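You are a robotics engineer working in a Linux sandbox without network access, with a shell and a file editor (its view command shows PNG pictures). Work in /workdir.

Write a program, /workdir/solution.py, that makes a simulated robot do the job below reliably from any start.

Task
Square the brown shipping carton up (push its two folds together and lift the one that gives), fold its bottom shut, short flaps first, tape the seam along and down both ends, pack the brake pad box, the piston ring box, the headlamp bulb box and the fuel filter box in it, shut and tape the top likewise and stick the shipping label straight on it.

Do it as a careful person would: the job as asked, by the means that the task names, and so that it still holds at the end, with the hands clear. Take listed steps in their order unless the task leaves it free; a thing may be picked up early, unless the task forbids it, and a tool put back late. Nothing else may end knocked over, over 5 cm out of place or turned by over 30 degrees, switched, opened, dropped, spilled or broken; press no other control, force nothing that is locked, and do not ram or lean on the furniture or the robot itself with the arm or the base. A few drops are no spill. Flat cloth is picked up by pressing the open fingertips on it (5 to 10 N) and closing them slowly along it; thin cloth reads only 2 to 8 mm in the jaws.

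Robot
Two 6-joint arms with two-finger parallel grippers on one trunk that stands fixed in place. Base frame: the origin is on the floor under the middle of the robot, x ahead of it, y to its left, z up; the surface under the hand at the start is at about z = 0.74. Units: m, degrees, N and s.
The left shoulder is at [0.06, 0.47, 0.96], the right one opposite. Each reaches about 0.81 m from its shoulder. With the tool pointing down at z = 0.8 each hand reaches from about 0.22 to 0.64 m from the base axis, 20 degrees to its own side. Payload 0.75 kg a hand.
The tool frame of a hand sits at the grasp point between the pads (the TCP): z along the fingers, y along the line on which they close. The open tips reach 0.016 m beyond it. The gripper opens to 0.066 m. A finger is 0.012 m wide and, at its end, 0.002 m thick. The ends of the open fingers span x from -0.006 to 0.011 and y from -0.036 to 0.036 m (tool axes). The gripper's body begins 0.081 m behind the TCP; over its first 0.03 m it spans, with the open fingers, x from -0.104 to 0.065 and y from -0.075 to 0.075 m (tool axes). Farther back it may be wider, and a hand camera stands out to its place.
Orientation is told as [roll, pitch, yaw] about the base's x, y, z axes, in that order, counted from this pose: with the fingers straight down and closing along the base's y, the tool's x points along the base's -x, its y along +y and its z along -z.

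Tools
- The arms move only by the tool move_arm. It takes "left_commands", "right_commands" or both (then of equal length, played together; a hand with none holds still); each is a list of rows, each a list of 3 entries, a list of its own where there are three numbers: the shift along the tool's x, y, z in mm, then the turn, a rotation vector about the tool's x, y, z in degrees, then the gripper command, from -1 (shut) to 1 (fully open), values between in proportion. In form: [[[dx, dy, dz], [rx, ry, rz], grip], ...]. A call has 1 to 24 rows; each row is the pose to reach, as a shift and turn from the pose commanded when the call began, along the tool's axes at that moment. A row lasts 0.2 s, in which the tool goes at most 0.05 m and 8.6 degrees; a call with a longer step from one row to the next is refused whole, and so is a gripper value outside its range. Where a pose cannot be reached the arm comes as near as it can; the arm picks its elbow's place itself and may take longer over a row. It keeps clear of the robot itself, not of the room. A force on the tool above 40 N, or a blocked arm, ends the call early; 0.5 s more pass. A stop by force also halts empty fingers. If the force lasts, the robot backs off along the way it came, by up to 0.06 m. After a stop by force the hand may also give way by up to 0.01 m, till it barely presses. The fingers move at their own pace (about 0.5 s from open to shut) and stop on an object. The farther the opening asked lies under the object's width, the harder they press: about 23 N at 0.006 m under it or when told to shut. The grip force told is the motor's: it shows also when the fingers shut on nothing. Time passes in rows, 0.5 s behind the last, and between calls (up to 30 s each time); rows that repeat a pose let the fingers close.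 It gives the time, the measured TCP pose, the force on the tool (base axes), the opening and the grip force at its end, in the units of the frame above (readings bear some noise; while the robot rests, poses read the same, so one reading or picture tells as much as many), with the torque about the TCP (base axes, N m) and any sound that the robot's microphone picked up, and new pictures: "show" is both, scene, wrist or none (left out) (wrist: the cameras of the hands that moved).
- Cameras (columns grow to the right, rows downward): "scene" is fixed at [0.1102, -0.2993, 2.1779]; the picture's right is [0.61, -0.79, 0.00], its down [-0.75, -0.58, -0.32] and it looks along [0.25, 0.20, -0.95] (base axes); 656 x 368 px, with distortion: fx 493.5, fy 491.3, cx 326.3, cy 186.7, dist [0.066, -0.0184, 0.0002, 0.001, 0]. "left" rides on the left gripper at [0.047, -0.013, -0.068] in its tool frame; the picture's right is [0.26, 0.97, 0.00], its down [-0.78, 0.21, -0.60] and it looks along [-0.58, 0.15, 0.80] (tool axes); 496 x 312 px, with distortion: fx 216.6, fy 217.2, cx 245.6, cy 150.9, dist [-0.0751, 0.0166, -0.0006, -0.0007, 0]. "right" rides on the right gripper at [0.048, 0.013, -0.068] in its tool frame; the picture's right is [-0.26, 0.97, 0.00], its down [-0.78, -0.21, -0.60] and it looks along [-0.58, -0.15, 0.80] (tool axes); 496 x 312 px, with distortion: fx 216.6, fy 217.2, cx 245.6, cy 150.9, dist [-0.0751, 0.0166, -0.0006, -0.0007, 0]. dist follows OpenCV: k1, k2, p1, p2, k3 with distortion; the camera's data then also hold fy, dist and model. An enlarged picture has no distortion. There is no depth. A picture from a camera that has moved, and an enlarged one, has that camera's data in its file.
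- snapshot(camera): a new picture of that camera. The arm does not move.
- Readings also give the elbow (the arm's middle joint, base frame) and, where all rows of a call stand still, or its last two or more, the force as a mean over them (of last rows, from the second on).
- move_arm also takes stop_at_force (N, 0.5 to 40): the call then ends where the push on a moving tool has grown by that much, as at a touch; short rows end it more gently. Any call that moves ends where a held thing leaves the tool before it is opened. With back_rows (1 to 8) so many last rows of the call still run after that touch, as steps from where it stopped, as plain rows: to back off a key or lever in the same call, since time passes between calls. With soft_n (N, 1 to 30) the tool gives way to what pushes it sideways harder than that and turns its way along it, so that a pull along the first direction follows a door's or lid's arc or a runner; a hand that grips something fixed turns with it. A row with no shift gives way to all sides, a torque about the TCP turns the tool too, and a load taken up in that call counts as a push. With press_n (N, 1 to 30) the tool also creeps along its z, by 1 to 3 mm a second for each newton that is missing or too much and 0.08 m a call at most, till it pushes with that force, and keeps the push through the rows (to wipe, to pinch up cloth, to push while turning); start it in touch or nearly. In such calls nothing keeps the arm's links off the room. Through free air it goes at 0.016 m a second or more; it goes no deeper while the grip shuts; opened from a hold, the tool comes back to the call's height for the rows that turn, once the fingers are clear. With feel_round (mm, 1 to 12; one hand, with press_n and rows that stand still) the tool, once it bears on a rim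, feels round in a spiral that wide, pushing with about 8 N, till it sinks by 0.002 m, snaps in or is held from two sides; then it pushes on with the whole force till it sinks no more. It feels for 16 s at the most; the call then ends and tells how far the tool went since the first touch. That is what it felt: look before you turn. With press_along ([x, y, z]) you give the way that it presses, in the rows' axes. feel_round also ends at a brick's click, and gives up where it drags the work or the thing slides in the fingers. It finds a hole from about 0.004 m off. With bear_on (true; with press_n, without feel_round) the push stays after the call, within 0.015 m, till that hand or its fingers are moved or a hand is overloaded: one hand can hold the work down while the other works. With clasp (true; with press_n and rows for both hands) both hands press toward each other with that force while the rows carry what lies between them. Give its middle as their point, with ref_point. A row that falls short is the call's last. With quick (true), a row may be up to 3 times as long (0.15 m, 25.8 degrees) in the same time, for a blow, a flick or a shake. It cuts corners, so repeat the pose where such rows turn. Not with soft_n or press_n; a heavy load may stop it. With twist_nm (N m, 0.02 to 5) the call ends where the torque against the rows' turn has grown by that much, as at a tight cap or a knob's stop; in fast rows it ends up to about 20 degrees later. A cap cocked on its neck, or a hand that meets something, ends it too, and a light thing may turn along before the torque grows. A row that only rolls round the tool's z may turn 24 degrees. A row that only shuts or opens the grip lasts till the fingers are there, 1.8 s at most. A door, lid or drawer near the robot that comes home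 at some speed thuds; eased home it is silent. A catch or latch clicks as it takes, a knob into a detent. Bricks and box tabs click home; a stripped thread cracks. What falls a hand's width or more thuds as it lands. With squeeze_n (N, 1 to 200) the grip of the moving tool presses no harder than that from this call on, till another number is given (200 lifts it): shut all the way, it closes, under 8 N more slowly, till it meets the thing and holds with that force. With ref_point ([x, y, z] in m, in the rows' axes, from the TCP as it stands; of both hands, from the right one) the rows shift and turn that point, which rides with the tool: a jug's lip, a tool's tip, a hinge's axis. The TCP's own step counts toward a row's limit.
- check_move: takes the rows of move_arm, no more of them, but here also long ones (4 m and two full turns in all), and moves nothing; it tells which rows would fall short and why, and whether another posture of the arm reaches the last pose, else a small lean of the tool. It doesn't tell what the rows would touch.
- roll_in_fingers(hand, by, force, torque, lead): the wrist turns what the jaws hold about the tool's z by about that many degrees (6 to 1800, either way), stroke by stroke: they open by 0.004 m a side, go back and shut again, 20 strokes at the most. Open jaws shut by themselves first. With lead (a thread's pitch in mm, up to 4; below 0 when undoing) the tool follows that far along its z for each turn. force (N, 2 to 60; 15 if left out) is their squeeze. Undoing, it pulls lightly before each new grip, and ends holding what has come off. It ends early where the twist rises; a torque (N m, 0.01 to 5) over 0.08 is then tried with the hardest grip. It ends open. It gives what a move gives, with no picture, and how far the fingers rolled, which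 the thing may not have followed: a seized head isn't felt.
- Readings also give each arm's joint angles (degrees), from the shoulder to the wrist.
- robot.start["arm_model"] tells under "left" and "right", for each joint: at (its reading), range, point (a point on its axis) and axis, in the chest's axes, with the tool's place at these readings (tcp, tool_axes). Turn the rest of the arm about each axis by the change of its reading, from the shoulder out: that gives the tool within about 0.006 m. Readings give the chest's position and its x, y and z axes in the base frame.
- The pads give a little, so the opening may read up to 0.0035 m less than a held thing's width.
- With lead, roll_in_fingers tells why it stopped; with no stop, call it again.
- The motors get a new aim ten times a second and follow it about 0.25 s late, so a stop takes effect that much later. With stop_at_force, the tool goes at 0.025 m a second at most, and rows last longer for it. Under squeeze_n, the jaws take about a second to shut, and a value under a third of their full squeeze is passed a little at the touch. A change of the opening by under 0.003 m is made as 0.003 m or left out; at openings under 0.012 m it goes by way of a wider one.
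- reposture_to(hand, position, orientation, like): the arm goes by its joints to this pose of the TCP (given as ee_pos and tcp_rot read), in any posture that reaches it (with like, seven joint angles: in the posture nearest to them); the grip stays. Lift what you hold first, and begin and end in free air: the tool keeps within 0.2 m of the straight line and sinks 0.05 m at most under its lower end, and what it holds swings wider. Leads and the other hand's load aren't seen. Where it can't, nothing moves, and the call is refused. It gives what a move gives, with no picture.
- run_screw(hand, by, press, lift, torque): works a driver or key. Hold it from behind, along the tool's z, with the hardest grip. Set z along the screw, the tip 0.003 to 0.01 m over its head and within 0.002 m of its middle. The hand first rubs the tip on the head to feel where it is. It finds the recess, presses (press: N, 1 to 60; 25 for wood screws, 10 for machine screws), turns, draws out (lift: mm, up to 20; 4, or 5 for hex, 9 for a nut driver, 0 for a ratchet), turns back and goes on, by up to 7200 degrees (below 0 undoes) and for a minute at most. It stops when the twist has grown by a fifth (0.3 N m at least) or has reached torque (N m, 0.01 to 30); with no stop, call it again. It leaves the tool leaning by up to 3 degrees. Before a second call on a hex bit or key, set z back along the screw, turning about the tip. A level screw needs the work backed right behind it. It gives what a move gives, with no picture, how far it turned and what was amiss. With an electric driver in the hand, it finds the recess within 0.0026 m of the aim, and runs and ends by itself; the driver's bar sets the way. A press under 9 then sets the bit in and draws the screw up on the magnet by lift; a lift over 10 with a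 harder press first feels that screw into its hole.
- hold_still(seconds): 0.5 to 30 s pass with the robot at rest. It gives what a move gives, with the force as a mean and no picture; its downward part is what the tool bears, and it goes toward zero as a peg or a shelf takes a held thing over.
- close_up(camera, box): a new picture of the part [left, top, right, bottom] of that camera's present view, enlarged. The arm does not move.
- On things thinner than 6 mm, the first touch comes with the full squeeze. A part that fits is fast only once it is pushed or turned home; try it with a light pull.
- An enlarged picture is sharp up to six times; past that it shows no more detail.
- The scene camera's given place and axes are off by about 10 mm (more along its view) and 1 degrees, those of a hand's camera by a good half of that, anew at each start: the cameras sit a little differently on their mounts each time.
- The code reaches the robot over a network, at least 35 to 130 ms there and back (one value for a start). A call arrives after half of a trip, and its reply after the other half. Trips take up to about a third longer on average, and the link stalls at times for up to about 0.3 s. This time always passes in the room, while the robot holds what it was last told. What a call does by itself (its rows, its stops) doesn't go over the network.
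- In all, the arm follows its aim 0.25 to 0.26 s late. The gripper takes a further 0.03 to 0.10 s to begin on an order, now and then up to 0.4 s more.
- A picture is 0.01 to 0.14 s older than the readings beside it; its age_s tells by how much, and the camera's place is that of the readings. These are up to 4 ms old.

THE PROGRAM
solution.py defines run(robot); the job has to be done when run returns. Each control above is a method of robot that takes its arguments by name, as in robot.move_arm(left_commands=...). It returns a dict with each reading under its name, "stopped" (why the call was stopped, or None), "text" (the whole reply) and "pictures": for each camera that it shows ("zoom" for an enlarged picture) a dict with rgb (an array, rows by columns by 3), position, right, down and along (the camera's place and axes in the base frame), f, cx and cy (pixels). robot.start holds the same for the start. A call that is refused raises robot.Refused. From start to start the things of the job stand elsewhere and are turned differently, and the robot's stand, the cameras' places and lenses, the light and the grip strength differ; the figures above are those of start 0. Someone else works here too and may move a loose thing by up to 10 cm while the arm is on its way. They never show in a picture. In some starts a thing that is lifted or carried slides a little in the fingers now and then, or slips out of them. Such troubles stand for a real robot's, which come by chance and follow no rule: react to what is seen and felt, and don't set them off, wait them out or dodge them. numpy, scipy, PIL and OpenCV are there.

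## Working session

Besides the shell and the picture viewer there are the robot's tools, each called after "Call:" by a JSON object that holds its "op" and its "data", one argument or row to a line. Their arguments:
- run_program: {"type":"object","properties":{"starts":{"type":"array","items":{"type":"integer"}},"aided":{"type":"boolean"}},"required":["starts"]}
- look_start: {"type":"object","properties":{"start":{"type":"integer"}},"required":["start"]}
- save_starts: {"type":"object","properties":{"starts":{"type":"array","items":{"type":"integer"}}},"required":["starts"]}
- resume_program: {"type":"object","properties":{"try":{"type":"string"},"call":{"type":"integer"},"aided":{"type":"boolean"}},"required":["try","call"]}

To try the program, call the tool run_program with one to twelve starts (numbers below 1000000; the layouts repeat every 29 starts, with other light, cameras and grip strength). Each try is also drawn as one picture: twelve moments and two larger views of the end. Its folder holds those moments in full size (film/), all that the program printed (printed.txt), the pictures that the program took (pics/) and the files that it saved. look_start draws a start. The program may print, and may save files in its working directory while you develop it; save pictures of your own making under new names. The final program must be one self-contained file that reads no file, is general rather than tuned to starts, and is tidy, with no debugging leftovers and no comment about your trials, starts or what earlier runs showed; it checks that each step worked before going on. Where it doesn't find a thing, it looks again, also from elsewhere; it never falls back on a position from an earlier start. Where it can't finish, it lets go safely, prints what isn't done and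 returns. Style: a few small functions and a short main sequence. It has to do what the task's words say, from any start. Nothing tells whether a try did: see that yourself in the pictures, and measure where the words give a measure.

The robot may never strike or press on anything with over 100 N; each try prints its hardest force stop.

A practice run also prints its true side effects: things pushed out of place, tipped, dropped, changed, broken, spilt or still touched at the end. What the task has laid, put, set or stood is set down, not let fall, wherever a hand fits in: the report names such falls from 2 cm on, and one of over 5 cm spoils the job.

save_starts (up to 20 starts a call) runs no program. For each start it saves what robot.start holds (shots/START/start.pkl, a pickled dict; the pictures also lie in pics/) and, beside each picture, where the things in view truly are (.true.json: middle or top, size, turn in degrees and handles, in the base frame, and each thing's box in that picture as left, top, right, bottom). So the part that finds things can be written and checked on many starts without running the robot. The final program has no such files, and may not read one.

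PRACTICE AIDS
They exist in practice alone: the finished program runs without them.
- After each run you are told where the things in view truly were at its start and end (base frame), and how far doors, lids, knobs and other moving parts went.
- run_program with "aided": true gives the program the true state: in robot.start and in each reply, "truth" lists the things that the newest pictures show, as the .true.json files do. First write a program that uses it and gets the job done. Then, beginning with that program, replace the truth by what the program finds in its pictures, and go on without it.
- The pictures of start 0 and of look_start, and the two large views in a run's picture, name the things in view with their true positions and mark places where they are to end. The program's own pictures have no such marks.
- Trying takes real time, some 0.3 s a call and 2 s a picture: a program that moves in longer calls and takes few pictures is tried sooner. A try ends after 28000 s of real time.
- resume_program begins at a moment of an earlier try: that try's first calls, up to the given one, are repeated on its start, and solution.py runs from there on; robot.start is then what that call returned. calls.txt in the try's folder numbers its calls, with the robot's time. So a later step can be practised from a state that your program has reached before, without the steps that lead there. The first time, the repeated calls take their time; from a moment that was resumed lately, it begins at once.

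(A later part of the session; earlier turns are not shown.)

```bash
cd /workdir && sed -n 420,770p src/job.py
```

```text
    askew = azimuth(carton.point(0, 0, 0) - SHOULDER[LEFT]) + 24  # in line with the forearm the wrist would have to flip

    def hands(angle, off=0.003):
        radius, tilt = np.interp(angle, (50, 90), (0.066, 0.056)), np.interp(angle, (0, 60), (66, 42))
        ways = {LEFT: askew, RIGHT: carton.az + np.interp(angle, (20, 80), (72, 58))}
        return {hand: pose(carton.on_flap(flap, angle, radius, off), lean(ways[hand], tilt)) for hand, flap in LONG_FLAPS.items()}

    def pushes(angle, force):
        return {hand: carton.on_flap(flap, angle, 0, -force) - carton.on_flap(flap, angle, 0) for hand, flap in LONG_FLAPS.items()}

    start = min(carton.flaps[2:])
    angles = sweep(start, 90, 9)
    later = [{**hands(90), RIGHT: frame} for frame in (spanning_seam(job), beside_seam(job))]
    come_down(job, [hands(start, 0.035), *map(hands, angles), *later], SHUT, 0.08)
    for angle in angles:
        arms.track(hands(angle), pushes(angle, np.interp(angle - start, (0, 30), (1, 4.5))), firm=False)
    last = hands(90)
    arms.track(last, pushes(90, 10))
    job.expect(flaps=(90, 90, 90, 90))
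    job.look(hands=[])
    arms.wait(3)
    arms.shift({RIGHT: 0.062 * Z}, 0.05)
    arms.grip({RIGHT: OPEN}, 1)
    bear_on(arms, spanning_seam(job), 12)
    arms.move({LEFT: [shifted(last[LEFT], 0.02 * Z), backed(last[LEFT], 0.12)]})


def shut_and_hold(job):
    job.look(replace(job.carton, flaps=(90, 90, 53, 53)), loose=LONG_FLAPS.values())
    bend_shut(job)
    if job.arms.pose(RIGHT)[2, 3] > job.carton.point(0, 0, FACE + 0.016)[2] or not job.look(loose=[LEFT_FLAP], hands=[LEFT]).shut:
        raise Trouble('a long flap is not down')


def fold_long_flaps(job):
    spread(job)
    job.attempt(lambda: shut_and_hold(job), 'fold the long flaps')


def gun_at(job, along, up, tilt, across=0.0, side=0.0):
    """The left hand's pose for the gun's roller here on the carton, its handle tilted forward and to the left."""
    upright = np.column_stack([-Z, -X, Y])
    return job.carton.frame @ pose(vec(along, across, up), turn(Y, tilt) @ upright @ turn(Y, side)) @ job.held


def gun_grip(job):
    """The left hand's pose on the lying gun, leant off the carton as far as the hand's width calls for."""
    grip, room = job.gun_home @ GUN_GRIP, to_gun(job, job.carton.point(0.124, 0.089, 0))
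    return turned(grip, grip[:3, 3], job.gun_home[:3, 0], -np.interp(room, (0.068, 0.096), (15, 0)))


def gun_way(job):
    """From above the gun's place to the carton's left side."""
    grip = gun_grip(job)
    return [shifted(grip, 0.13 * Z + 0.04 * job.gun_home[:3, 0]), pose(vec(*grip[:2, 3], 1.04), lean(0, 5, 180)),
            gun_at(job, 0.04, 0.1, 10, 0.18)]


def take_gun(job):
    """Lifts the handle in a light grip, so that it swings to its stop on the hand, and only then grips hard."""
    arms, job.held = job.arms, GUN_HELD
    arms.grip({LEFT: OPEN}, 1)
    arms.travel(LEFT, shifted(gun_grip(job), 0.12 * Z), gun_grip(job), *gun_way(job))
    job.gun_home = first_found('tape gun', 5, [job.sight.wrist(LEFT).gun(place_of(job.gun_home), (0.04, 0.04))])
    grip, way = gun_grip(job), gun_way(job)
    arms.reach({LEFT: shifted(grip, 0.05 * Z)})
    arms.reach({LEFT: grip}, 0.06)
    arms.grip({LEFT: SHUT}, 7, squeeze_n=10)
    arms.move({LEFT: [shifted(grip, 0.07 * Z + 0.012 * job.gun_home[:3, 0]), way[0]]}, 0.08)
    arms.grip({LEFT: SHUT}, 4, squeeze_n=200)
    arms.tool[LEFT] = inv(job.held)[:3, 3]
    arms.move({LEFT: way[1:]}, 0.12)


def hover(job, *place):
    """Brings the roller to a place and sees how the gun sits in the hand there."""
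    arms = job.arms
    arms.reach({LEFT: gun_at(job, *place)}, 0.1, 0.005)
    job.held = job.sight.scene(at(arms.pose(LEFT) @ inv(job.held), GUN_HANDLE / 2), 0.2).held_gun(arms.pose(LEFT), job.held)
    arms.tool[LEFT] = inv(job.held)[:3, 3]


def put_gun_back(job):
    arms, grip = job.arms, gun_grip(job)
    arms.move({LEFT: gun_way(job)[::-1]}, 0.12)
    arms.tool[LEFT] = 0 * Z
    arms.reach({LEFT: shifted(grip, 0.004 * Z)}, 0.06)
    arms.grip({LEFT: 0.4})
    arms.move({LEFT: shifted(grip, 0.15 * Z)})
    find_gun(job)


def take_hold(job, frame, way, forces):
    """Presses the roller on the card, harder and then to either side, until the tape is heard to take."""
    arms = job.arms
    for aside in np.outer((0, 0.016, -0.016), job.carton.frame[:3, 1]):
        arms.relax([LEFT])
        arms.reach({LEFT: shifted(frame, aside - 0.024 * way)}, 0.08, 0.004)
        for force in forces:
            arms.heard = ''
            arms.track({LEFT: shifted(frame, aside)}, {LEFT: force * way})
            if 'rip' in arms.heard:
                return aside, force
        arms.move({LEFT: shifted(frame, aside - 0.024 * way)}, 0.08)
    raise Trouble('the tape did not take')


def roll_off(job, frames, way, forces, least=0):
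    """Lays tape along these poses until the roller runs off the edge of the face that it presses on."""
    arms, way = job.arms, job.carton.frame[:3, :3] @ way
    aside, force = take_hold(job, frames[0], way, forces)
    depths = []
    for frame in frames:
        arms.track({LEFT: shifted(frame, aside)}, {LEFT: max(force + 1.5, least) * way})
        depths.append(-arms.error(LEFT, frame) @ way)
        if depths[-1] > np.median(depths) + 0.014:
            break
    arms.relax([LEFT])


def tape_top(job, end):
    """From the middle of the seam to one end."""
    start, tilts = (0.035, (20, 10)) if end > 0 else (0.045, (10, 0))
    hover(job, start, 0.095, tilts[0])
    frames = [gun_at(job, start + end * gone, FACE + 0.012, np.interp(gone, (0, 0.06), tilts), 0, 1)
              for gone in np.arange(0, 0.18 - end * start, 0.02)]
    roll_off(job, frames, -Z, (5, 8, 10), 10)
    job.arms.move({LEFT: gun_at(job, end * 0.165, 0.05, tilts[1])}, 0.08)


def tape_wall(job, end):
    """Down first and then up over the edge, since the roller may be a finger's width higher or lower than the arm reads."""
    tilt, side = (58, 3) if end > 0 else (-6, 0)
    hover(job, end * 0.17, 0.03, tilt, 0, side)
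    frames = [gun_at(job, end * 0.136, up, tilt, 0, side) for up in (0.022, 0.008, *np.arange(-0.006, 0.11, 0.015))]
    roll_off(job, frames, -end * X, (3, 5.5, 7, 8.5))
    job.arms.move({LEFT: gun_at(job, end * 0.11, 0.105, tilt, 0, side)}, 0.06)


def tape_seam(job):
    arms = job.arms
    tape_top(job, 1)
    arms.shift({RIGHT: 0.04 * Z})
    arms.grip({RIGHT: SHUT}, 1)
    bear_on(arms, beside_seam(job), 15)
    tape_wall(job, 1)
    tape_top(job, -1)
    tape_wall(job, -1)
    arms.move({LEFT: gun_at(job, -0.06, 0.11, 0, 0.1)}, 0.1, 25)
    arms.shift({RIGHT: 0.07 * Z})


def clasping(middle, az, roll, tilt, gap=0.0):
    """Both hands on the end walls; fingertips hold only when they stand nearly square to the card."""
    aims = {LEFT: turn(X, -50) @ lean(180, tilt - 6, 180), RIGHT: turn(X, -38) @ lean(0, tilt)}
    return {hand: pose(middle, turn(Z, az) @ turn(X, roll)) @ pose(side * (0.126 + gap) * X, aims[hand]) for hand, side in SIDE.items()}


def lay_down(job):
    """Clasps the taped carton near one side, so that it swings over when lifted, and lays it down open end first."""
    arms, az, first = job.arms, job.carton.az, job.carton.point(0, 0.06, 0.004)
    goal = Carton(0.44, at(job.gun_home, GUN_HANDLE)[1] - 0.32, 90, lying=True, based=True)
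    shift = vec(0.39, goal.y, first[2]) - first
    way = [(first, az, 0, 72)] * 2
    way += [(first + share * shift + 0.02 * Z, az + share * (90 - az), 0, 72 + 14 * share) for share in (0, 0.3, 0.6, 1)]
    way += [(vec(x, goal.y, TABLE + height), 90, roll, tilt) for x, height, roll, tilt in (
        (0.405, 0.175, 18, 86), (0.42, 0.192, 36, 86), (0.43, 0.205, 52, 86), (0.44, 0.215, 62, 86),
        (0.44, 0.185, 62, 84), (0.44, 0.16, 62, 80), (0.44, 0.147, 62, 80), (0.44, 0.142, 62, 80))]
    come_down(job, [clasping(*way[0], 0.025), *(clasping(*step) for step in way)], SHUT, 0.09)
    arms.move(clasping(*way[0]), 0.04)
    for step in way:
        arms.track(clasping(*step), {hand: -9 * side * heading(step[1]) for hand, side in SIDE.items()})
    arms.move(clasping(*way[-1]), 0.05)
    arms.shift({hand: vec(0, 0.02 * side, 0.008) for hand, side in SIDE.items()}, 0.05)
    arms.move(lifted(clasping(*way[-1][:3], 60, 0.04), 0.1))
    job.carton = goal
    job.expect()


def tip_over(job):
    before, tumbled = job.carton, Carton(0.46, job.carton.y, 90, based=True)
    turned_only = Carton(0.46, job.carton.y, 90, flaps=before.flaps)
    job.until(lambda: job.look(before, tumbled, turned_only).based, lambda: lay_down(job), 'tip the carton over')
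    job.place = work_place(job.gun_home, 0.555)


def berth(job, name):
    """Where a box is to stand: three lengthwise in a row and the last across them, clear of the short flaps' swing."""
    across, up, az = {BRAKE: (-0.04, 0, 0), RING: (0.04, 0, 0), BULB: (0, 0, 0), FILTER: (0, GOODS[BULB][2], 90)}[name]
    return job.carton.frame @ pose(vec(0, across, FLOOR + up + GOODS[name][2] / 2), turn(Z, az))


def placing(job, name):
    """The hand's pose at a box's berth, leant off the flaps and toward the shoulder, and its hold on the box."""
    box = berth(job, name)
    across = at(inv(job.carton.frame), box[:3, 3])[1]
    top = (GOODS[name][2] / 2 - 0.017) * Z
    if name == FILTER:
        hold = pose(top, lean(0, 0))
        return within_reach(RIGHT, box @ pose(0 * Z, turn(Z, 180)) @ hold), hold
    hold = pose(top, lean(0, 15))
    return within_reach(RIGHT, box @ pose(abs(across) / 6 * Z, turn(X, 350 * across)) @ hold), hold


def straddle(job, name, hold):
    """Lowers the open right hand round a box, once a look from just above finds it between the fingers."""
    arms = job.arms
    for _ in range(3):
        box = job.goods[name]
        arms.reach({RIGHT: shifted(box @ hold, 0.04 * Z)}, 0.08)
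        seen = first_found(name, 2.5, [job.sight.wrist(RIGHT).box(name, box[2, 3] - GOODS[name][2] / 2)])
        job.goods[name] = pose(seen[:3, 3], box[:3, :3] @ turn(Z, wrapped(azimuth(seen[:3, 0]) - azimuth(box[:3, 0]), 180)))
        if np.less(apart(box, job.goods[name]), (0.006, 5)).all():
            arms.reach({RIGHT: shifted(job.goods[name] @ hold, 0.025 * Z)}, 0.08)
            return arms.approach({RIGHT: job.goods[name] @ hold})
    raise Trouble(f'the {name} does not keep its place')


def pick(job, name, hold, destination):
    def effort(box):
        grip = shifted(box @ hold, 0.03 * Z)
        return 20 * apart(grip, within_reach(RIGHT, grip))[1] + norm(postures(RIGHT, grip)[0] - postures(RIGHT, destination)[0])

    arms = job.arms
    box = job.goods[name] = min((job.goods[name] @ pose(0 * Z, turn(Z, az)) for az in (0, 180)), key=effort)
    arms.grip({RIGHT: OPEN}, 1)
    arms.travel(RIGHT, shifted(box @ hold, 0.09 * Z), box @ hold)
    straddle(job, name, hold)
    arms.grip({RIGHT: SHUT}, 5)
    if abs(arms.opening(RIGHT) - GOODS[name][1]) > 0.007:
        arms.grip({RIGHT: OPEN})
        raise Trouble(f'the fingers missed the {name}')
    arms.move({RIGHT: shifted(arms.goal(RIGHT), 0.1 * Z)})


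def put_in(job, name):
    arms, (frame, hold) = job.arms, placing(job, name)
    above = shifted(frame, 0.012 * heading(job.carton.az) + (0.985 - frame[2, 3]) * Z)
    if name == BULB:
        part_boxes(job)
    pick(job, name, hold, above)
    arms.travel(RIGHT, above, frame)
    arms.reach({RIGHT: [blend(above, frame, 0.7), shifted(frame, 0.015 * Z)]}, 0.1)
    arms.move({RIGHT: shifted(frame, -0.003 * Z)}, 0.04)
    arms.grip({RIGHT: opened(GOODS[name][1] + 0.014)})
    arms.move({RIGHT: [shifted(frame, 0.03 * Z), above]})
    job.goods[name] = berth(job, name)


def part_boxes(job):
    """Opens the fingers between the two flat boxes, which slides them to the walls."""
    arms, frame = job.arms, job.carton.frame @ pose((FLOOR + 0.008) * Z, lean(0, 15))
    above = shifted(frame, 0.012 * heading(job.carton.az) + 0.2 * Z)
    arms.grip({RIGHT: SHUT}, 1)
    arms.travel(RIGHT, above, frame)
    arms.reach({RIGHT: [blend(above, frame, 0.7), shifted(frame, 0.03 * Z)]}, 0.1)
    arms.reach({RIGHT: frame}, 0.05)
    for width in (0.02, 0.035, 0.048, 0.02):
        arms.grip({RIGHT: opened(width)}, 1)
    arms.move({RIGHT: [shifted(frame, 0.03 * Z), above]})


def inside(job, frame):
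    return box_distance(frame[:3, 3], job.carton.level, vec(0.11, 0.08, 1)) < 0


def look_at_box(job, name, place, az, distance):
    floor = BOARD if box_distance(place[:3, 3], *job.board) < 0 else TABLE
    if inside(job, place):
        floor, distance = berth(job, name)[2, 3] - GOODS[name][2] / 2, 0.21
    target = vec(*place[:2, 3], floor + 0.02)
    return job.peer(RIGHT, target, lean(azimuth(target - SHOULDER[RIGHT]) + az, 0), distance).box(name, floor)


def box_sightings(job, name):
    """Looks for a box where it should be, then on the board, in the carton and between them, and checks each hint from close by."""
    board, carton = job.board[0], job.carton.level
    for az in (-20, 30):
        if name in job.goods:
            yield look_at_box(job, name, job.goods[name], az, 0.13)
        for place in (board, carton, pose((board + carton)[:3, 3] / 2)):
            hint, merit = look_at_box(job, name, place, az, 0.24)
            if merit > 1.5 and hint[1, 3] < job.carton.y + 0.13:
                yield look_at_box(job, name, hint, az, 0.13)


def packed(job, name):
    job.look()
    job.goods[name] = first_found(name, 4.5, box_sightings(job, name))
    return inside(job, job.goods[name])


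def pack(job):
    for name in GOODS:
        job.until(lambda: packed(job, name), lambda: put_in(job, name), f'pack the {name}', tries=4)


def label_hand(job, hang):
    """The left hand's pose when the label's free end touches the left flap and the rest stands at this angle."""
    end = job.carton.point(-LABEL[0] / 2, 0.038, FACE + 0.003)
    toward = heading(job.carton.az) * np.cos(np.radians(hang)) + Z * np.sin(np.radians(hang))
    return pose(end + (LABEL[0] - 0.012) * toward, lean(job.carton.az - 180, 46, -90))


def take_label(job):
    """Pinches the edge that stands out from the feeder, and brings the label over the carton from its far end."""
    guess = place_of(job.gun_home @ pose(GUN_HANDLE + (0.155, 0.164, 0)))
    job.label = first_found('label', 5, (view.label(guess, (0.1, 0.1)) for view in job.views(pose(vec(*guess[:2], FEEDER)), vec(0.1, 0.1, 0.01))))
    job.label = first_found('label', 5, [job.peer(LEFT, job.label[:3, 3], lean(0, 30, -90), 0.13).label(place_of(job.label), (0.03, 0.03))])
    arms, along = job.arms, job.label[:3, 0]
    pinch, over = job.label @ pose(vec(0.012 - LABEL[0] / 2, 0, -0.002), lean(0, 68, -90)), shifted(label_hand(job, 40), 0.03 * Z)
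    before = shifted(pinch, 0.008 * Z - 0.036 * along)
    way = [shifted(pinch, vec(*rise)) for rise in ((-0.02, 0, 0.04), (-0.04, 0, 0.14))]
    way += [pose(blend(way[-1], over, share)[:3, 3], lean((job.carton.az - 180) * share, 68 - 22 * share, -90)) for share in np.linspace(0.1, 1, 10)]
    arms.grip({LEFT: 0.3}, 1)
    arms.travel(LEFT, shifted(before, 0.08 * Z), before, pinch, *way, label_hand(job, 0))
    arms.reach({LEFT: before})
    arms.reach({LEFT: pinch}, 0.05)
    arms.grip({LEFT: SHUT}, 4)
    arms.move({LEFT: way[:2]}, 0.05)
    arms.move({LEFT: way[2:]})
    arms.reach({LEFT: over})
    see(job, 'over', .15)


def stick_label(job):
    arms = job.arms
    for hang in (40, 30, 20, 10, 0):
        arms.track({LEFT: label_hand(job, hang)})
    see(job, 'laid', .15)
    arms.grip({RIGHT: SHUT}, 1)
    above = pose(job.carton.point(-0.035, 0.038, FACE + 0.06), lean(job.carton.az + 58, 42))
    arms.travel(RIGHT, above)
    bear_on(arms, on_top(job, -0.035, 0.038, tilt=40), 8)
    arms.grip({LEFT: -0.7})
    last = label_hand(job, 0)
    arms.move({LEFT: [shifted(last, 0.022 * heading(job.carton.az) + 0.008 * Z),
                      pose(job.carton.point(0.08, 0.08, FACE + 0.08), lean(job.carton.az - 160, 35, -65))]}, 0.04)
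    see(job, 'left', .15)
    for along in (0, 0.04):
        arms.shift({RIGHT: 0.015 * Z})
        bear_on(arms, on_top(job, along, 0.038, tilt=40), 8)
    arms.withdraw()
    job.look()


STEPS = (survey, square_up, stand_up, spread, fold_short_flaps, fold_long_flaps, take_gun, tape_seam, put_gun_back,
         tip_over, stand_up, spread, pack, fold_short_flaps, fold_long_flaps, take_gun, tape_seam, put_gun_back, take_label, stick_label)
```

```bash
cd /workdir && cat src/see.py; cat lg.sh; cat ctx.py; ls runs/135_start3 | head -50
```

```text
def panel(frame, xs, ys):
    """The corners of a rectangle in a frame's xy plane."""
    return at(frame, [(xs[i], ys[j], 0) for i, j in ((0, 0), (1, 0), (1, 1), (0, 1))])


def sheet(frame, size):
    return [panel(frame, size[0] * vec(-0.5, 0.5), size[1] * vec(-0.5, 0.5))]


def block(frame, size):
    return [sheet(frame @ pose(side * size[k] / 2 * axis, np.roll(np.eye(3), -k - 1, 1)), np.roll(size, -k - 1))[0]
            for k, axis in enumerate((X, Y, Z)) for side in (-1, 1)]


def circle(frame, centre, radius):
    """Slivers along a circle in a frame's xy plane."""
    return [panel(frame @ pose(centre, turn(Z, az)), (radius, radius + 1e-4), radius * vec(-0.2, 0.2)) for az in np.arange(0, 360, 22.5)]


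def carton_faces(carton, eye):
    """The walls and flaps, each on the side of the card that faces the eye."""
    faces = []
    for flap in (FAR, RIGHT_FLAP) if carton.shear == FLAT else range(4):
        half, depth = (0.085, 0.094) if flap in (NEAR, FAR) else (0.12, 0.102)
        wall = carton.hinge(flap) @ pose(0 * Z, turn(Y, -90))
        parts = [(wall, (-depth, 0), half), (wall @ pose(0 * Z, turn(Y, -carton.flaps[flap])), (0, FLAP), half - 0.003),
                 (wall, (-depth - FLAP, -depth), half - 0.003)]
        for frame, xs, width in parts[:3 - carton.based]:
            faces.append(panel(backed(frame, 0.002 * np.sign(frame[:3, 2] @ (frame[:3, 3] - eye))), xs, (-width, width)))
    return faces


def gun_faces(frame):
    roll = [face for up, radius in ((0.025, 0.054), (0.025, 0.037), (-0.024, 0.054)) for face in circle(frame, vec(-0.104, 0.061, up), radius)]
    plate = at(frame, [(x, y, -0.029) for x, y in ((-0.178, 0.017), (0, -0.003), (-0.073, 0.074), (-0.178, 0.074))])
    return block(frame @ pose((-0.229, 0.035, 0)), vec(0.125, 0.02, 0.032)) + roll + [plate]


# ---------------------------------------------------------------- seeing

SCENE = 'scene'
DIRECTIONS, BLURS = 12, (1, 2.5, 6, 15)
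FINE, MEDIUM, COARSE = range(3)
USUAL_ERRORS = np.concatenate([(0.004, 0.004, 0.008, 0.5, 0.5, 0.5)] * 2 + [(0.01, 0.01, 0.015, 1, 1, 1)]  # of the cameras' mounts,
                              + [(1.3, 0.8, 0.8, 2.5, 1.5, 2.5)] * 2 + [(0.03, 0.03, 3)])  # the joints and the carton's place
HUES = {BRAKE: (8, 16, 0.25), RING: (140, 30, 0.25), BULB: (81, 13, 0.58), FILTER: (-130, 35, 0.1)}  # middle, half width, least depth


def place_of(frame):
    return vec(*frame[:2, 3], azimuth(frame[:3, 0]))


def second(pair):
    return pair[1]


def camera_frame(picture):
    return pose(picture['position'], np.column_stack([picture[axis] for axis in ('right', 'down', 'along')]))


def in_sight(eye, points, faces):
    """Which points no face hides."""
    origins, sides, rays = faces[:, 0] - eye, faces[:, (1, 3)] - faces[:, :1], points - eye
    normals = np.cross(sides[:, 0], sides[:, 1])
    shares = (origins * normals).sum(1) / (rays @ normals.T + 1e-15)
    hidden = (1 - shares) * norm(rays, axis=1, keepdims=True) > 0.0035
    for side in sides.swapaxes(0, 1):
        hidden &= np.abs((shares * (rays @ side.T) - (origins * side).sum(1)) / (side ** 2).sum(1) - 0.5) < 0.5
    return ~hidden.any(1)


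class View:
    """A picture, freed of distortion, and the place of its camera. A shape is a function from values to faces."""

    def __init__(self, picture, frame):
        self.focal, self.centre = vec(picture['f'], picture.get('fy', picture['f'])), vec(picture['cx'], picture['cy'])
        lens = np.vstack([np.c_[np.diag(self.focal), self.centre], Z])
        self.rgb = cv2.undistort(picture['rgb'], lens, picture.get('dist', np.zeros(5))).astype(np.float32)
        self.frame, self.covered = frame, np.zeros(self.rgb.shape[:2], np.uint8)

    @property
    def eye(self):
        return self.frame[:3, 3]

    def pixels(self, points):
        local = at(inv(self.frame), points)
        return local[..., :2] / np.maximum(local[..., 2:], 0.01) * self.focal + self.centre

    def on_level(self, pixel, height):
        """Where the ray through a pixel meets a level plane."""
        ray = self.frame[:3, :3] @ np.append((pixel - self.centre) / self.focal, 1)
        return self.eye + ray * (height - self.eye[2]) / ray[2]

    def shows(self, points):
        return self.sample(1 - self.covered, self.pixels(points)) > 0

    @staticmethod
    def sample(image, pixels):
        return cv2.remap(image, np.float32(pixels).reshape(1, -1, 2), None, cv2.INTER_NEAREST)[0]

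    @cached_property
    def colour(self):
        """Brightness, red against green and green against blue, as logarithms so that shade changes only the first."""
        red, green, blue = cv2.split(np.log(cv2.GaussianBlur(self.rgb, (0, 0), 0.8) + 12))
        return cv2.merge([green, red - green, green - blue])

    @cached_property
    def edges(self):
        """For each blur and direction, how much more edge there is at a pixel than around it: a step, a crease or a row of flutes."""
        def slope(image, x, y):
            return cv2.filter2D(image, -1, (x * np.outer((1, 2, 1), (-1, 0, 1)) + y * np.outer((-1, 0, 1), (1, 2, 1))) / 8)

        colour, spots, maps = self.colour * np.float32((1, 2, 2)), np.dstack(np.meshgrid(*[np.arange(-8.0, 9)] * 2)), []
        for x, y, _ in (heading(180 * k / DIRECTIONS) for k in range(DIRECTIONS)):
            line, ripple = np.exp(-(spots @ (x, y)) ** 2 - (spots ** 2).sum(2) / 32), slope(colour[..., 0], y, -x)
            step, mean, size = (cv2.filter2D(image, -1, line / line.sum()) for image in (slope(colour, x, y), ripple, np.abs(ripple)))
            edge = np.hypot(norm(step, axis=2), 2 * slope(step[..., 0], x, y)) + 1.5 * (size - np.abs(mean))
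            edge /= cv2.GaussianBlur(edge, (0, 0), 3) + 2 * np.median(edge)
            blurred = [cv2.GaussianBlur(edge, (0, 0), blur) for blur in BLURS]
            maps.append([np.pad((1 - self.covered) * (fine - coarse - least), 1)
                         for fine, coarse, least in zip(blurred, blurred[1:], (0.04, 0.02, 0))])
        return np.ascontiguousarray(np.swapaxes(maps, 0, 1))

    def outline(self, faces):
        """Points every few pixels on the edges in sight, as mixtures of the corners, with their directions and weights."""
        corners = np.reshape(faces, (-1, 3))
        first = np.arange(len(corners))
        last = first + np.where(first % 4 == 3, -3, 1)
        ways = self.pixels(corners[last]) - self.pixels(corners[first])
        counts = np.minimum(norm(ways, axis=1) / 6, 50).round().astype(int)
        edges = np.repeat(first, counts)
        shares = ((np.arange(len(edges)) - (counts.cumsum() - counts)[edges] + 0.5) / counts[edges])[:, None]
        mix = np.eye(len(corners))[edges] * (1 - shares) + np.eye(len(corners))[last[edges]] * shares
        directions = np.round((azimuth(ways.T) + 90) * DIRECTIONS / 180).astype(int)[edges] % DIRECTIONS
        seen = in_sight(self.eye, mix @ corners, np.array(faces))
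        pixels = self.pixels(mix[seen] @ corners)
        return mix[seen], directions[seen], 1 / KDTree(pixels).query_ball_point(pixels, 4.5, return_length=True)

    def scorer(self, shape, values, units, level):
        """A function that tells how well the shape's edges show after steps from these values, taken as linear in them."""
        mix, directions, weights = self.outline(shape(values))
        here, *moved = (self.pixels(mix @ np.reshape(shape(values + step / 10), (-1, 3))) for step in (0, *units))
        slopes, (_, height, width) = np.reshape([10 * (pixels - here) for pixels in moved], (len(units), here.size)), self.edges[level].shape

        def score(steps):
            pixels = np.clip(here + (steps @ slopes).reshape(len(steps), -1, 2) + 1.5, 0, (width - 1, height - 1)).astype(int)
            return self.edges[level].take((directions * height + pixels[..., 1]) * width + pixels[..., 0]) @ weights

        return score

    def support(self, faces):
        return self.scorer(lambda _: faces, 0, [], FINE)(np.zeros((1, 0)))[0]

    def improve(self, shape, values, spread, level, cost=lambda values: 0, count=200):
        """A random search that narrows in on better values."""
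        score, random = self.scorer(shape, values, np.diag(spread), level), np.random.default_rng(0)
        best, cloud = 0 * spread, np.eye(len(spread))
        for _ in range(5):
            steps = np.vstack([best, best + random.normal(size=(count, len(cloud))) @ cloud])
            elite = steps[np.argsort(cost(values + steps * spread) - score(steps))[:count // 10]]
            best, cloud = elite[0], (elite - elite.mean(0)) / np.sqrt(len(elite) / 1.5)
        return values + best * spread

    def refine(self, shape, values, spread, **options):
        for level, share in ((MEDIUM, 1), (MEDIUM, 0.5), (FINE, 0.3), (FINE, 0.15)):
            values = self.improve(shape, values, share * vec(*spread), level, **options)
        return values

    def search(self, shape, guesses, reach, spread, cost=lambda values: 0):
        """The best values within reach of any of these guesses, which begin with x and y."""
        step, units = 5 * norm(self.eye - (*guesses[0][:2], TABLE)) / self.focal[0], np.eye(len(spread))[:2]
        grid, found = np.array(list(product(*(np.arange(-size, size, step) for size in reach)))), []
        for values in guesses:
            scores = self.scorer(shape, values, units * step, COARSE)(grid / step)
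            for _ in range(3):
                found.append((scores.max(), values + grid[scores.argmax()] @ units))
                scores[norm(grid - grid[scores.argmax()], axis=1) < 3 * step] = -np.inf
        starts = [guesses[0]] + [values for _, values in sorted(found, key=lambda entry: -entry[0])[:6]]
        fits = [self.refine(shape, values, spread, cost=cost) for values in starts]
        return max(fits, key=lambda values: self.support(shape(values)) - cost(values))

    def find(self, faces, height, guess, reach, turns):
        """The frame of a thing that lies level at this height, and the picture's support for it."""
        def frame(values):
            return pose((*values[:2], height), turn(Z, values[2]))

        model = np.array(faces(np.eye(4)))
        best = frame(self.search(lambda values: at(frame(values), model), guess + np.outer(turns, Z), reach, (0.008, 0.008, 4)))
        return best, self.support(at(best, model))

    def carton(self, guess, loose=()):
        """The carton of this kind that fits best, and how well; the loose flaps may stand anyhow."""
        def state(values):
            return replace(guess, x=values[0], y=values[1], az=values[2], shear=values[3], flaps=tuple(values[4:]))

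        def shape(values):
            return carton_faces(state(values), self.eye)

        def cost(values):
            return np.abs(values - first) @ vec(20, 20, 0.05, 0.03, *(0.04 if flap in loose else 0.25 for flap in range(4)))

        def merit(values):
            return self.support(shape(values)) - cost(values)

        first, steps = vec(guess.x, guess.y, guess.az, guess.shear, *guess.flaps), np.eye(8)
        spread = vec(0.006, 0.006, 3, *[5 * (guess.shear != FLAT)] * 5)
        skews = (0,) if guess.based or guess.shut or guess.shear == FLAT else (0, -12, 12)
        guesses = [first + az * steps[2] + skew * steps[3] for az in (0, -7, 7, -14, 14, -21, 21) for skew in skews]
        best = self.search(shape, guesses, (0.11, 0.11), spread, cost)
        for flap in loose:
            best = max([best] + [best + (angle - best[4 + flap]) * steps[4 + flap] for angle in range(-48, 106, 3)], key=merit)
        best = self.refine(shape, best, spread / 2, cost=cost)
        return state(best), merit(best)

    def patches(self, mask, height):
        """The place and length of each patch in a mask, taken to lie at this height."""
        mask = cv2.morphologyEx(mask * (1 - self.covered), cv2.MORPH_OPEN, np.ones((3, 3)))
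        for contour in cv2.findContours(mask, cv2.RETR_EXTERNAL, cv2.CHAIN_APPROX_SIMPLE)[0]:
            middle, size, az = cv2.minAreaRect(np.float32([self.on_level(pixel, height)[:2] for pixel in contour[:, 0]]))
            yield vec(*middle, az + 90 * (size[1] > size[0])), max(size)

    def box(self, name, floor):
        """The frame of a box that stands at this level, and how well its edges and its colour show."""
        def merit(frame, support):
            top = at(frame, size * list(product(np.linspace(-0.4, 0.4, 7), np.linspace(-0.4, 0.4, 7), [0.5])))
            return support * norm(frame[:3, 3] - self.eye) / 0.23 * min(1, 2.5 * self.sample(mask, self.pixels(top)).mean())

        (hue, width, least), size, tint = HUES[name], GOODS[name], self.colour[..., 1] + 1j * self.colour[..., 2]
        mask = np.uint8((np.abs(wrapped(np.angle(tint, deg=True) - hue)) < width) & (np.abs(tint) > least))
        fits = [self.find(lambda frame: block(frame, size), floor + size[2] / 2, guess, (0.025, 0.025), (0, -12, 12, 90))
                for guess, length in self.patches(mask, floor + size[2]) if 0.3 < length / size[0] < 2]
        return max(((frame, merit(frame, support)) for frame, support in fits), key=second, default=(None, 0))

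    def gun(self, guess, reach):
        return self.find(gun_faces, GUN_LEVEL, guess, reach, (0, -10, 10, -20, 20))

    def label(self, guess, reach):
        """The label's frame and how well it shows, by its edges and by being the brightest thing round."""
        frame, support = self.find(lambda frame: sheet(frame, LABEL), FEEDER, guess, reach, (0, -8, 8))
        rim = vec(*LABEL, 0) * [(along, across, 0) for along in np.linspace(0, 0.4, 5) for across in (-0.44, 0.44)]
        inner, outer = (np.median(self.sample(self.colour[..., 0], self.pixels(at(frame, rim * (1, share, 0))))) for share in (1, 1.3))
        return frame, support * (inner > outer + 0.25)

    def held_gun(self, hand, held):
        """The hand's pose in the frame of the gun, which may have slid along the fingers or turned about the line between them."""
        def frame(values):
            return nudge(vec(0, 0, 0, 0, values[0], 0)) @ inv(held) @ pose(values[1] * X)

        def shape(values):
            return at(hand @ frame(values), model)

        def cost(values):
            return 0.25 * ((values / spread) ** 2).sum(-1)

        model, spread = np.array(gun_faces(np.eye(4))), vec(3, 0.005)
        values = self.refine(shape, self.improve(shape, 0 * spread, 2 * spread, COARSE, cost), spread, cost=cost)
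        return inv(frame(values)) if self.support(shape(values)) > 7 else held

    def sighting(self, carton):
        """The flat carton's frame as this picture has it, free in all six ways."""
        def frame(values):
            return shifted(nudge(vec(0, 0, *values[2:])) @ pose(0 * Z, turn(Z, carton.az)), vec(*values[:2], carton.level[2, 3]))

        model = at(inv(carton.level), carton_faces(carton, self.eye))
        return frame(self.search(lambda values: at(frame(values), model), [vec(carton.x, carton.y, 0, 0, 0, az) for az in (0, -5, 5)],
                                 (0.045, 0.045), (0.005, 0.005, 0.008, 2.5, 2.5, 2)))

    def snapped(self, carton, frame):
        """Points on the edges of a carton in this frame, the nearest spots on edges of the picture, and the normals there."""
        model = at(inv(carton.level), carton_faces(carton, self.eye))
        mix, directions, _ = self.outline(at(frame, model))
        points, normals = mix @ model.reshape(-1, 3), heading(directions * 180 / DIRECTIONS)[:, :2]
        spots = self.pixels(at(frame, points))[:, None] + np.linspace(-4, 4, 33)[:, None] * normals[:, None]
        strength = map_coordinates(self.edges[FINE], [directions[:, None] + 0 * spots[..., 0], spots[..., 1] + 1, spots[..., 0] + 1], order=1)
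        clear = strength.max(1) > 0.1
        return points[clear], spots[clear, strength[clear].argmax(1)], normals[clear]


class Sight:
    """The three cameras and where they truly sit: the scene camera in the room, the others on the hands."""

    def __init__(self, robot, arms):
        self.robot, self.arms, self.whole = robot, arms, robot.start['pictures'][SCENE]
        self.mounts = {hand: inv(arms.pose(hand)) @ camera_frame(robot.start['pictures'][hand]) for hand in SIDE}
        self.mounts[SCENE] = camera_frame(self.whole)

    def hidden(self, points, centres, radii):
        """Which points these balls hide from the scene camera."""
        eye = self.mounts[SCENE][:3, 3]
        rays = (points - eye) / norm(points - eye, axis=1, keepdims=True)
        return (norm(np.cross(rays[:, None], centres - eye), axis=-1) < radii + 0.025).any(1)

    def scene(self, middle, radius):
        """An enlarged view of what lies round a point, with the arms masked."""
        view = View(self.whole, self.mounts[SCENE])
        centre, half = view.pixels(middle), radius * view.focal[0] / norm(middle - view.eye) * vec(1, 0.75)
        box = np.clip([centre - half, centre + half], 0, view.covered.shape[::-1]).astype(int).ravel().tolist()
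        view = View(self.robot.close_up(camera=SCENE, box=box)['pictures']['zoom'], self.mounts[SCENE])
        for centres, radii in (arm_balls(hand, self.arms.joints(hand)) for hand in SIDE):
            for pixel, size in zip(view.pixels(centres), radii * view.focal[0] / norm(centres - view.eye, axis=1)):
                cv2.circle(view.covered, pixel.astype(int).tolist(), int(size), 1, -1)
        return view

    def wrist(self, hand):
        """A view from a hand's camera, with the dark fingers masked."""
        self.arms.wait(0.4)
        view = View(self.robot.snapshot(camera=hand)['pictures'][hand], self.arms.pose(hand) @ self.mounts[hand])
        dark = np.uint8(view.rgb.max(2) < 0.33 * np.percentile(view.rgb.max(2), 95))
        dark[:len(dark) // 4] = 0
        view.covered = cv2.dilate(cv2.morphologyEx(dark, cv2.MORPH_OPEN, np.ones((7, 7))), np.ones((9, 9)))
        return view

    def calibrate(self, carton, shots):
        """Finds the mounts and joint offsets under which the shots, each a camera, its joints and a view, agree on the flat carton."""
        def meaning(values):
            *mounts, left, right, (x, y, az) = np.split(values * USUAL_ERRORS, range(6, 31, 6))
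            return ({camera: self.mounts[camera] @ nudge(error) for camera, error in zip((LEFT, RIGHT, SCENE), mounts)},
                    {LEFT: left, RIGHT: right}, replace(carton, x=carton.x + x, y=carton.y + y, az=carton.az + az))

        def misses(values):
            (mounts, offsets, placed), found = meaning(values), []
            for (camera, joints, view), (points, spots, normals) in zip(shots, edges):
                view.frame = mounts[camera] if camera == SCENE else joint_frames(camera, joints + offsets[camera])[2] @ mounts[camera]
                found.append(((view.pixels(at(placed.level, points)) - spots) * normals).sum(1))
            return np.concatenate(found)

        def residuals(values):
            pixels = misses(values)
            return np.r_[values, pixels / (1 + pixels ** 2) ** 0.25 / 3]

        values, frames = 0 * USUAL_ERRORS, [view.sighting(carton) for *_, view in shots]
        for _ in range(3):
            edges = [view.snapped(carton, frame) for (*_, view), frame in zip(shots, frames)]
            values = least_squares(residuals, values).x
            frames = [meaning(values)[2].level] * len(shots)
        if np.median(np.abs(misses(values))) > 1.1:
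            raise Trouble('the views of the carton do not agree')
        self.mounts, offsets, carton = meaning(values)
        self.arms.offsets = {hand: self.arms.offsets[hand] + offsets[hand] for hand in SIDE}
        return carton
#!/bin/bash
# lg.sh [run] : logs of a run, shortened
r=${1:-$(ls runs | tail -1 | cut -c1-3)}
for d in runs/${r}_*; do echo "# $d"; sed -e 's/ tilt 0.0//; s/ fl \[0 0 0 0\]//; s/; the commanded pose is now the measured one//; s/  */ /g; s/\[ /[/g' $d/log.txt | cut -c1-${W:-170} | grep -v '^ *[~^]*$' | head -${N:-70}; done
import pickle, glob, sys, time, os, json
import numpy as np
np.set_printoptions(precision=3, suppress=True, linewidth=220)
R_ = lambda f: open('/workdir/src/' + f).read()
VERBOSE, CHUNK, LAST, SAVE, USE_TRUTH = [], 24, 99, False, True
exec(R_('core.py') + R_('things.py') + R_('see.py') + R_('job.py') + R_('dev.py').replace('print = log', ''))
cv2.setNumThreads(1)
from sheet import sheet as montage
def set_truth(truth, fresh=None):
    TRUTH.clear(); TRUTH.update(truth); FRESH.clear(); FRESH.update(truth if fresh is None else fresh)
def given(p): return pose(p['position'], np.column_stack([p[w] for w in ('right', 'down', 'along')]))
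def draw(view, faces, im=None, col=(0, 255, 0), k=1):
    if im is None: im = cv2.resize(view.rgb.clip(0, 255).astype(np.uint8), None, fx=k, fy=k, interpolation=cv2.INTER_CUBIC)
    w = view.outline(faces)[0]
    for p in view.pixels(w @ np.reshape(faces, (-1, 3))):
        if abs(p).max() < 5000: cv2.circle(im, tuple(((p + .5) * k - .5).round().astype(int).tolist()), 1, col, -1)
    return im
def delta(p): return pose(p[:3], cv2.Rodrigues(np.radians(p[3:6]))[0])
def world():
    faces = carton_faces(replace(true_carton(False), shear=FLAT), vec(0,0,2))
    for k in GOODS:
        if k in TRUTH: faces += block(pose(TRUTH[k]['centre'], turn(Z, TRUTH[k]['yaw'])), GOODS[k])
    if 'shipping label' in TRUTH: faces += sheet(true_label(), LABEL)
    return np.array(faces)
def start_truth(s):
    T = json.load(open(glob.glob(f'shots/{s}/pics/*scene*.true.json')[0])); T = T if isinstance(T, list) else T.get('things', T)
    set_truth({t['name'].replace('brown shipping carton ', ''): t for t in T}); return pickle.load(open(f'shots/{s}/start.pkl', 'rb'))
def cover(v, last):
    for hand in SIDE:
        c, r = arm_balls(hand, np.delete(last[hand + '_joint angles'], 2).astype(float))
        for p, a in zip(v.pixels(c), r * v.focal[0] / norm(c - v.eye, axis=1)): cv2.circle(v.covered, p.round().astype(int).tolist(), int(a), 1, -1)
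def scene_fix(v, faces):
    """Transform that takes the given scene camera to the true one."""
    pivot = vec(.45, 0, .75)
    def move(p): return pose(pivot) @ delta(p) @ pose(-pivot)
    shape = lambda p: at(move(p), faces)
    best = []
    for seed in range(6):
        p = (seed > 0) * np.random.default_rng(seed).normal(size=6) * vec(.015, .015, .003, .2, .2, .5)
        p = v.improve(shape, p, vec(.02, .02, .01, .3, .3, 1), COARSE, count=600)
        p = v.refine(shape, p, (.008, .008, .012, .4, .4, .8), count=400, cost=lambda p: ((p[..., 3:5] / .5) ** 2).sum(-1) * .5); best.append((v.support(shape(p)), p))
    return inv(move(max(best, key=lambda b: b[0])[1]))
exec(os.environ.get('SET', ''))
def saved(f):
    d = pickle.load(open(f, 'rb')); v = View.__new__(View); v.__dict__.update(d['view']); v.rgb = d['rgb'].astype(np.float32); set_truth(d['truth'], d['fresh'])
    d['carton'] = d['carton'] and Carton(**d['carton']); return v, d
0487_pack_scene.pkl
0492_pack_right.pkl
0496_pack_right.pkl
0502_pack_right.pkl
0507_pack_right.pkl
0523_pack_scene.pkl
0528_pack_right.pkl
0530_pack_scene.pkl
0535_pack_right.pkl
0539_pack_right.pkl
0547_pack_right.pkl
0563_pack_scene.pkl
0568_pack_right.pkl
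0570_pack_scene.pkl
0575_pack_right.pkl
0579_pack_right.pkl
0599_pack_right.pkl
0614_pack_scene.pkl
0619_pack_right.pkl
0621_pack_scene.pkl
0626_pack_right.pkl
0630_pack_right.pkl
0638_pack_right.pkl
0652_pack_scene.pkl
0657_pack_right.pkl
0659_fold_short_flaps_scene.pkl
0666_fold_short_flaps_scene.pkl
0684_fold_short_flaps_scene.pkl
0686_fold_long_flaps_scene.pkl
0688_fold_long_flaps_scene.pkl
0701_fold_long_flaps_scene.pkl
0719_fold_long_flaps_scene.pkl
0729_fold_long_flaps_scene.pkl
0737_take_gun_left.pkl
0748_tape_seam_scene.pkl
0750_tape_seam_left.pkl
0785_tape_seam_scene.pkl
0787_tape_seam_left.pkl
0825_tape_seam_scene.pkl
0827_tape_seam_left.pkl
0848_tape_seam_scene.pkl
0850_tape_seam_left.pkl
0877_put_gun_back_scene.pkl
0879_take_label_scene.pkl
0886_take_label_left.pkl
0899_take_label_over.png
0905_stick_label_laid.png
0913_stick_label_left.png
0925_stick_label_scene.pkl
calls.txt
```

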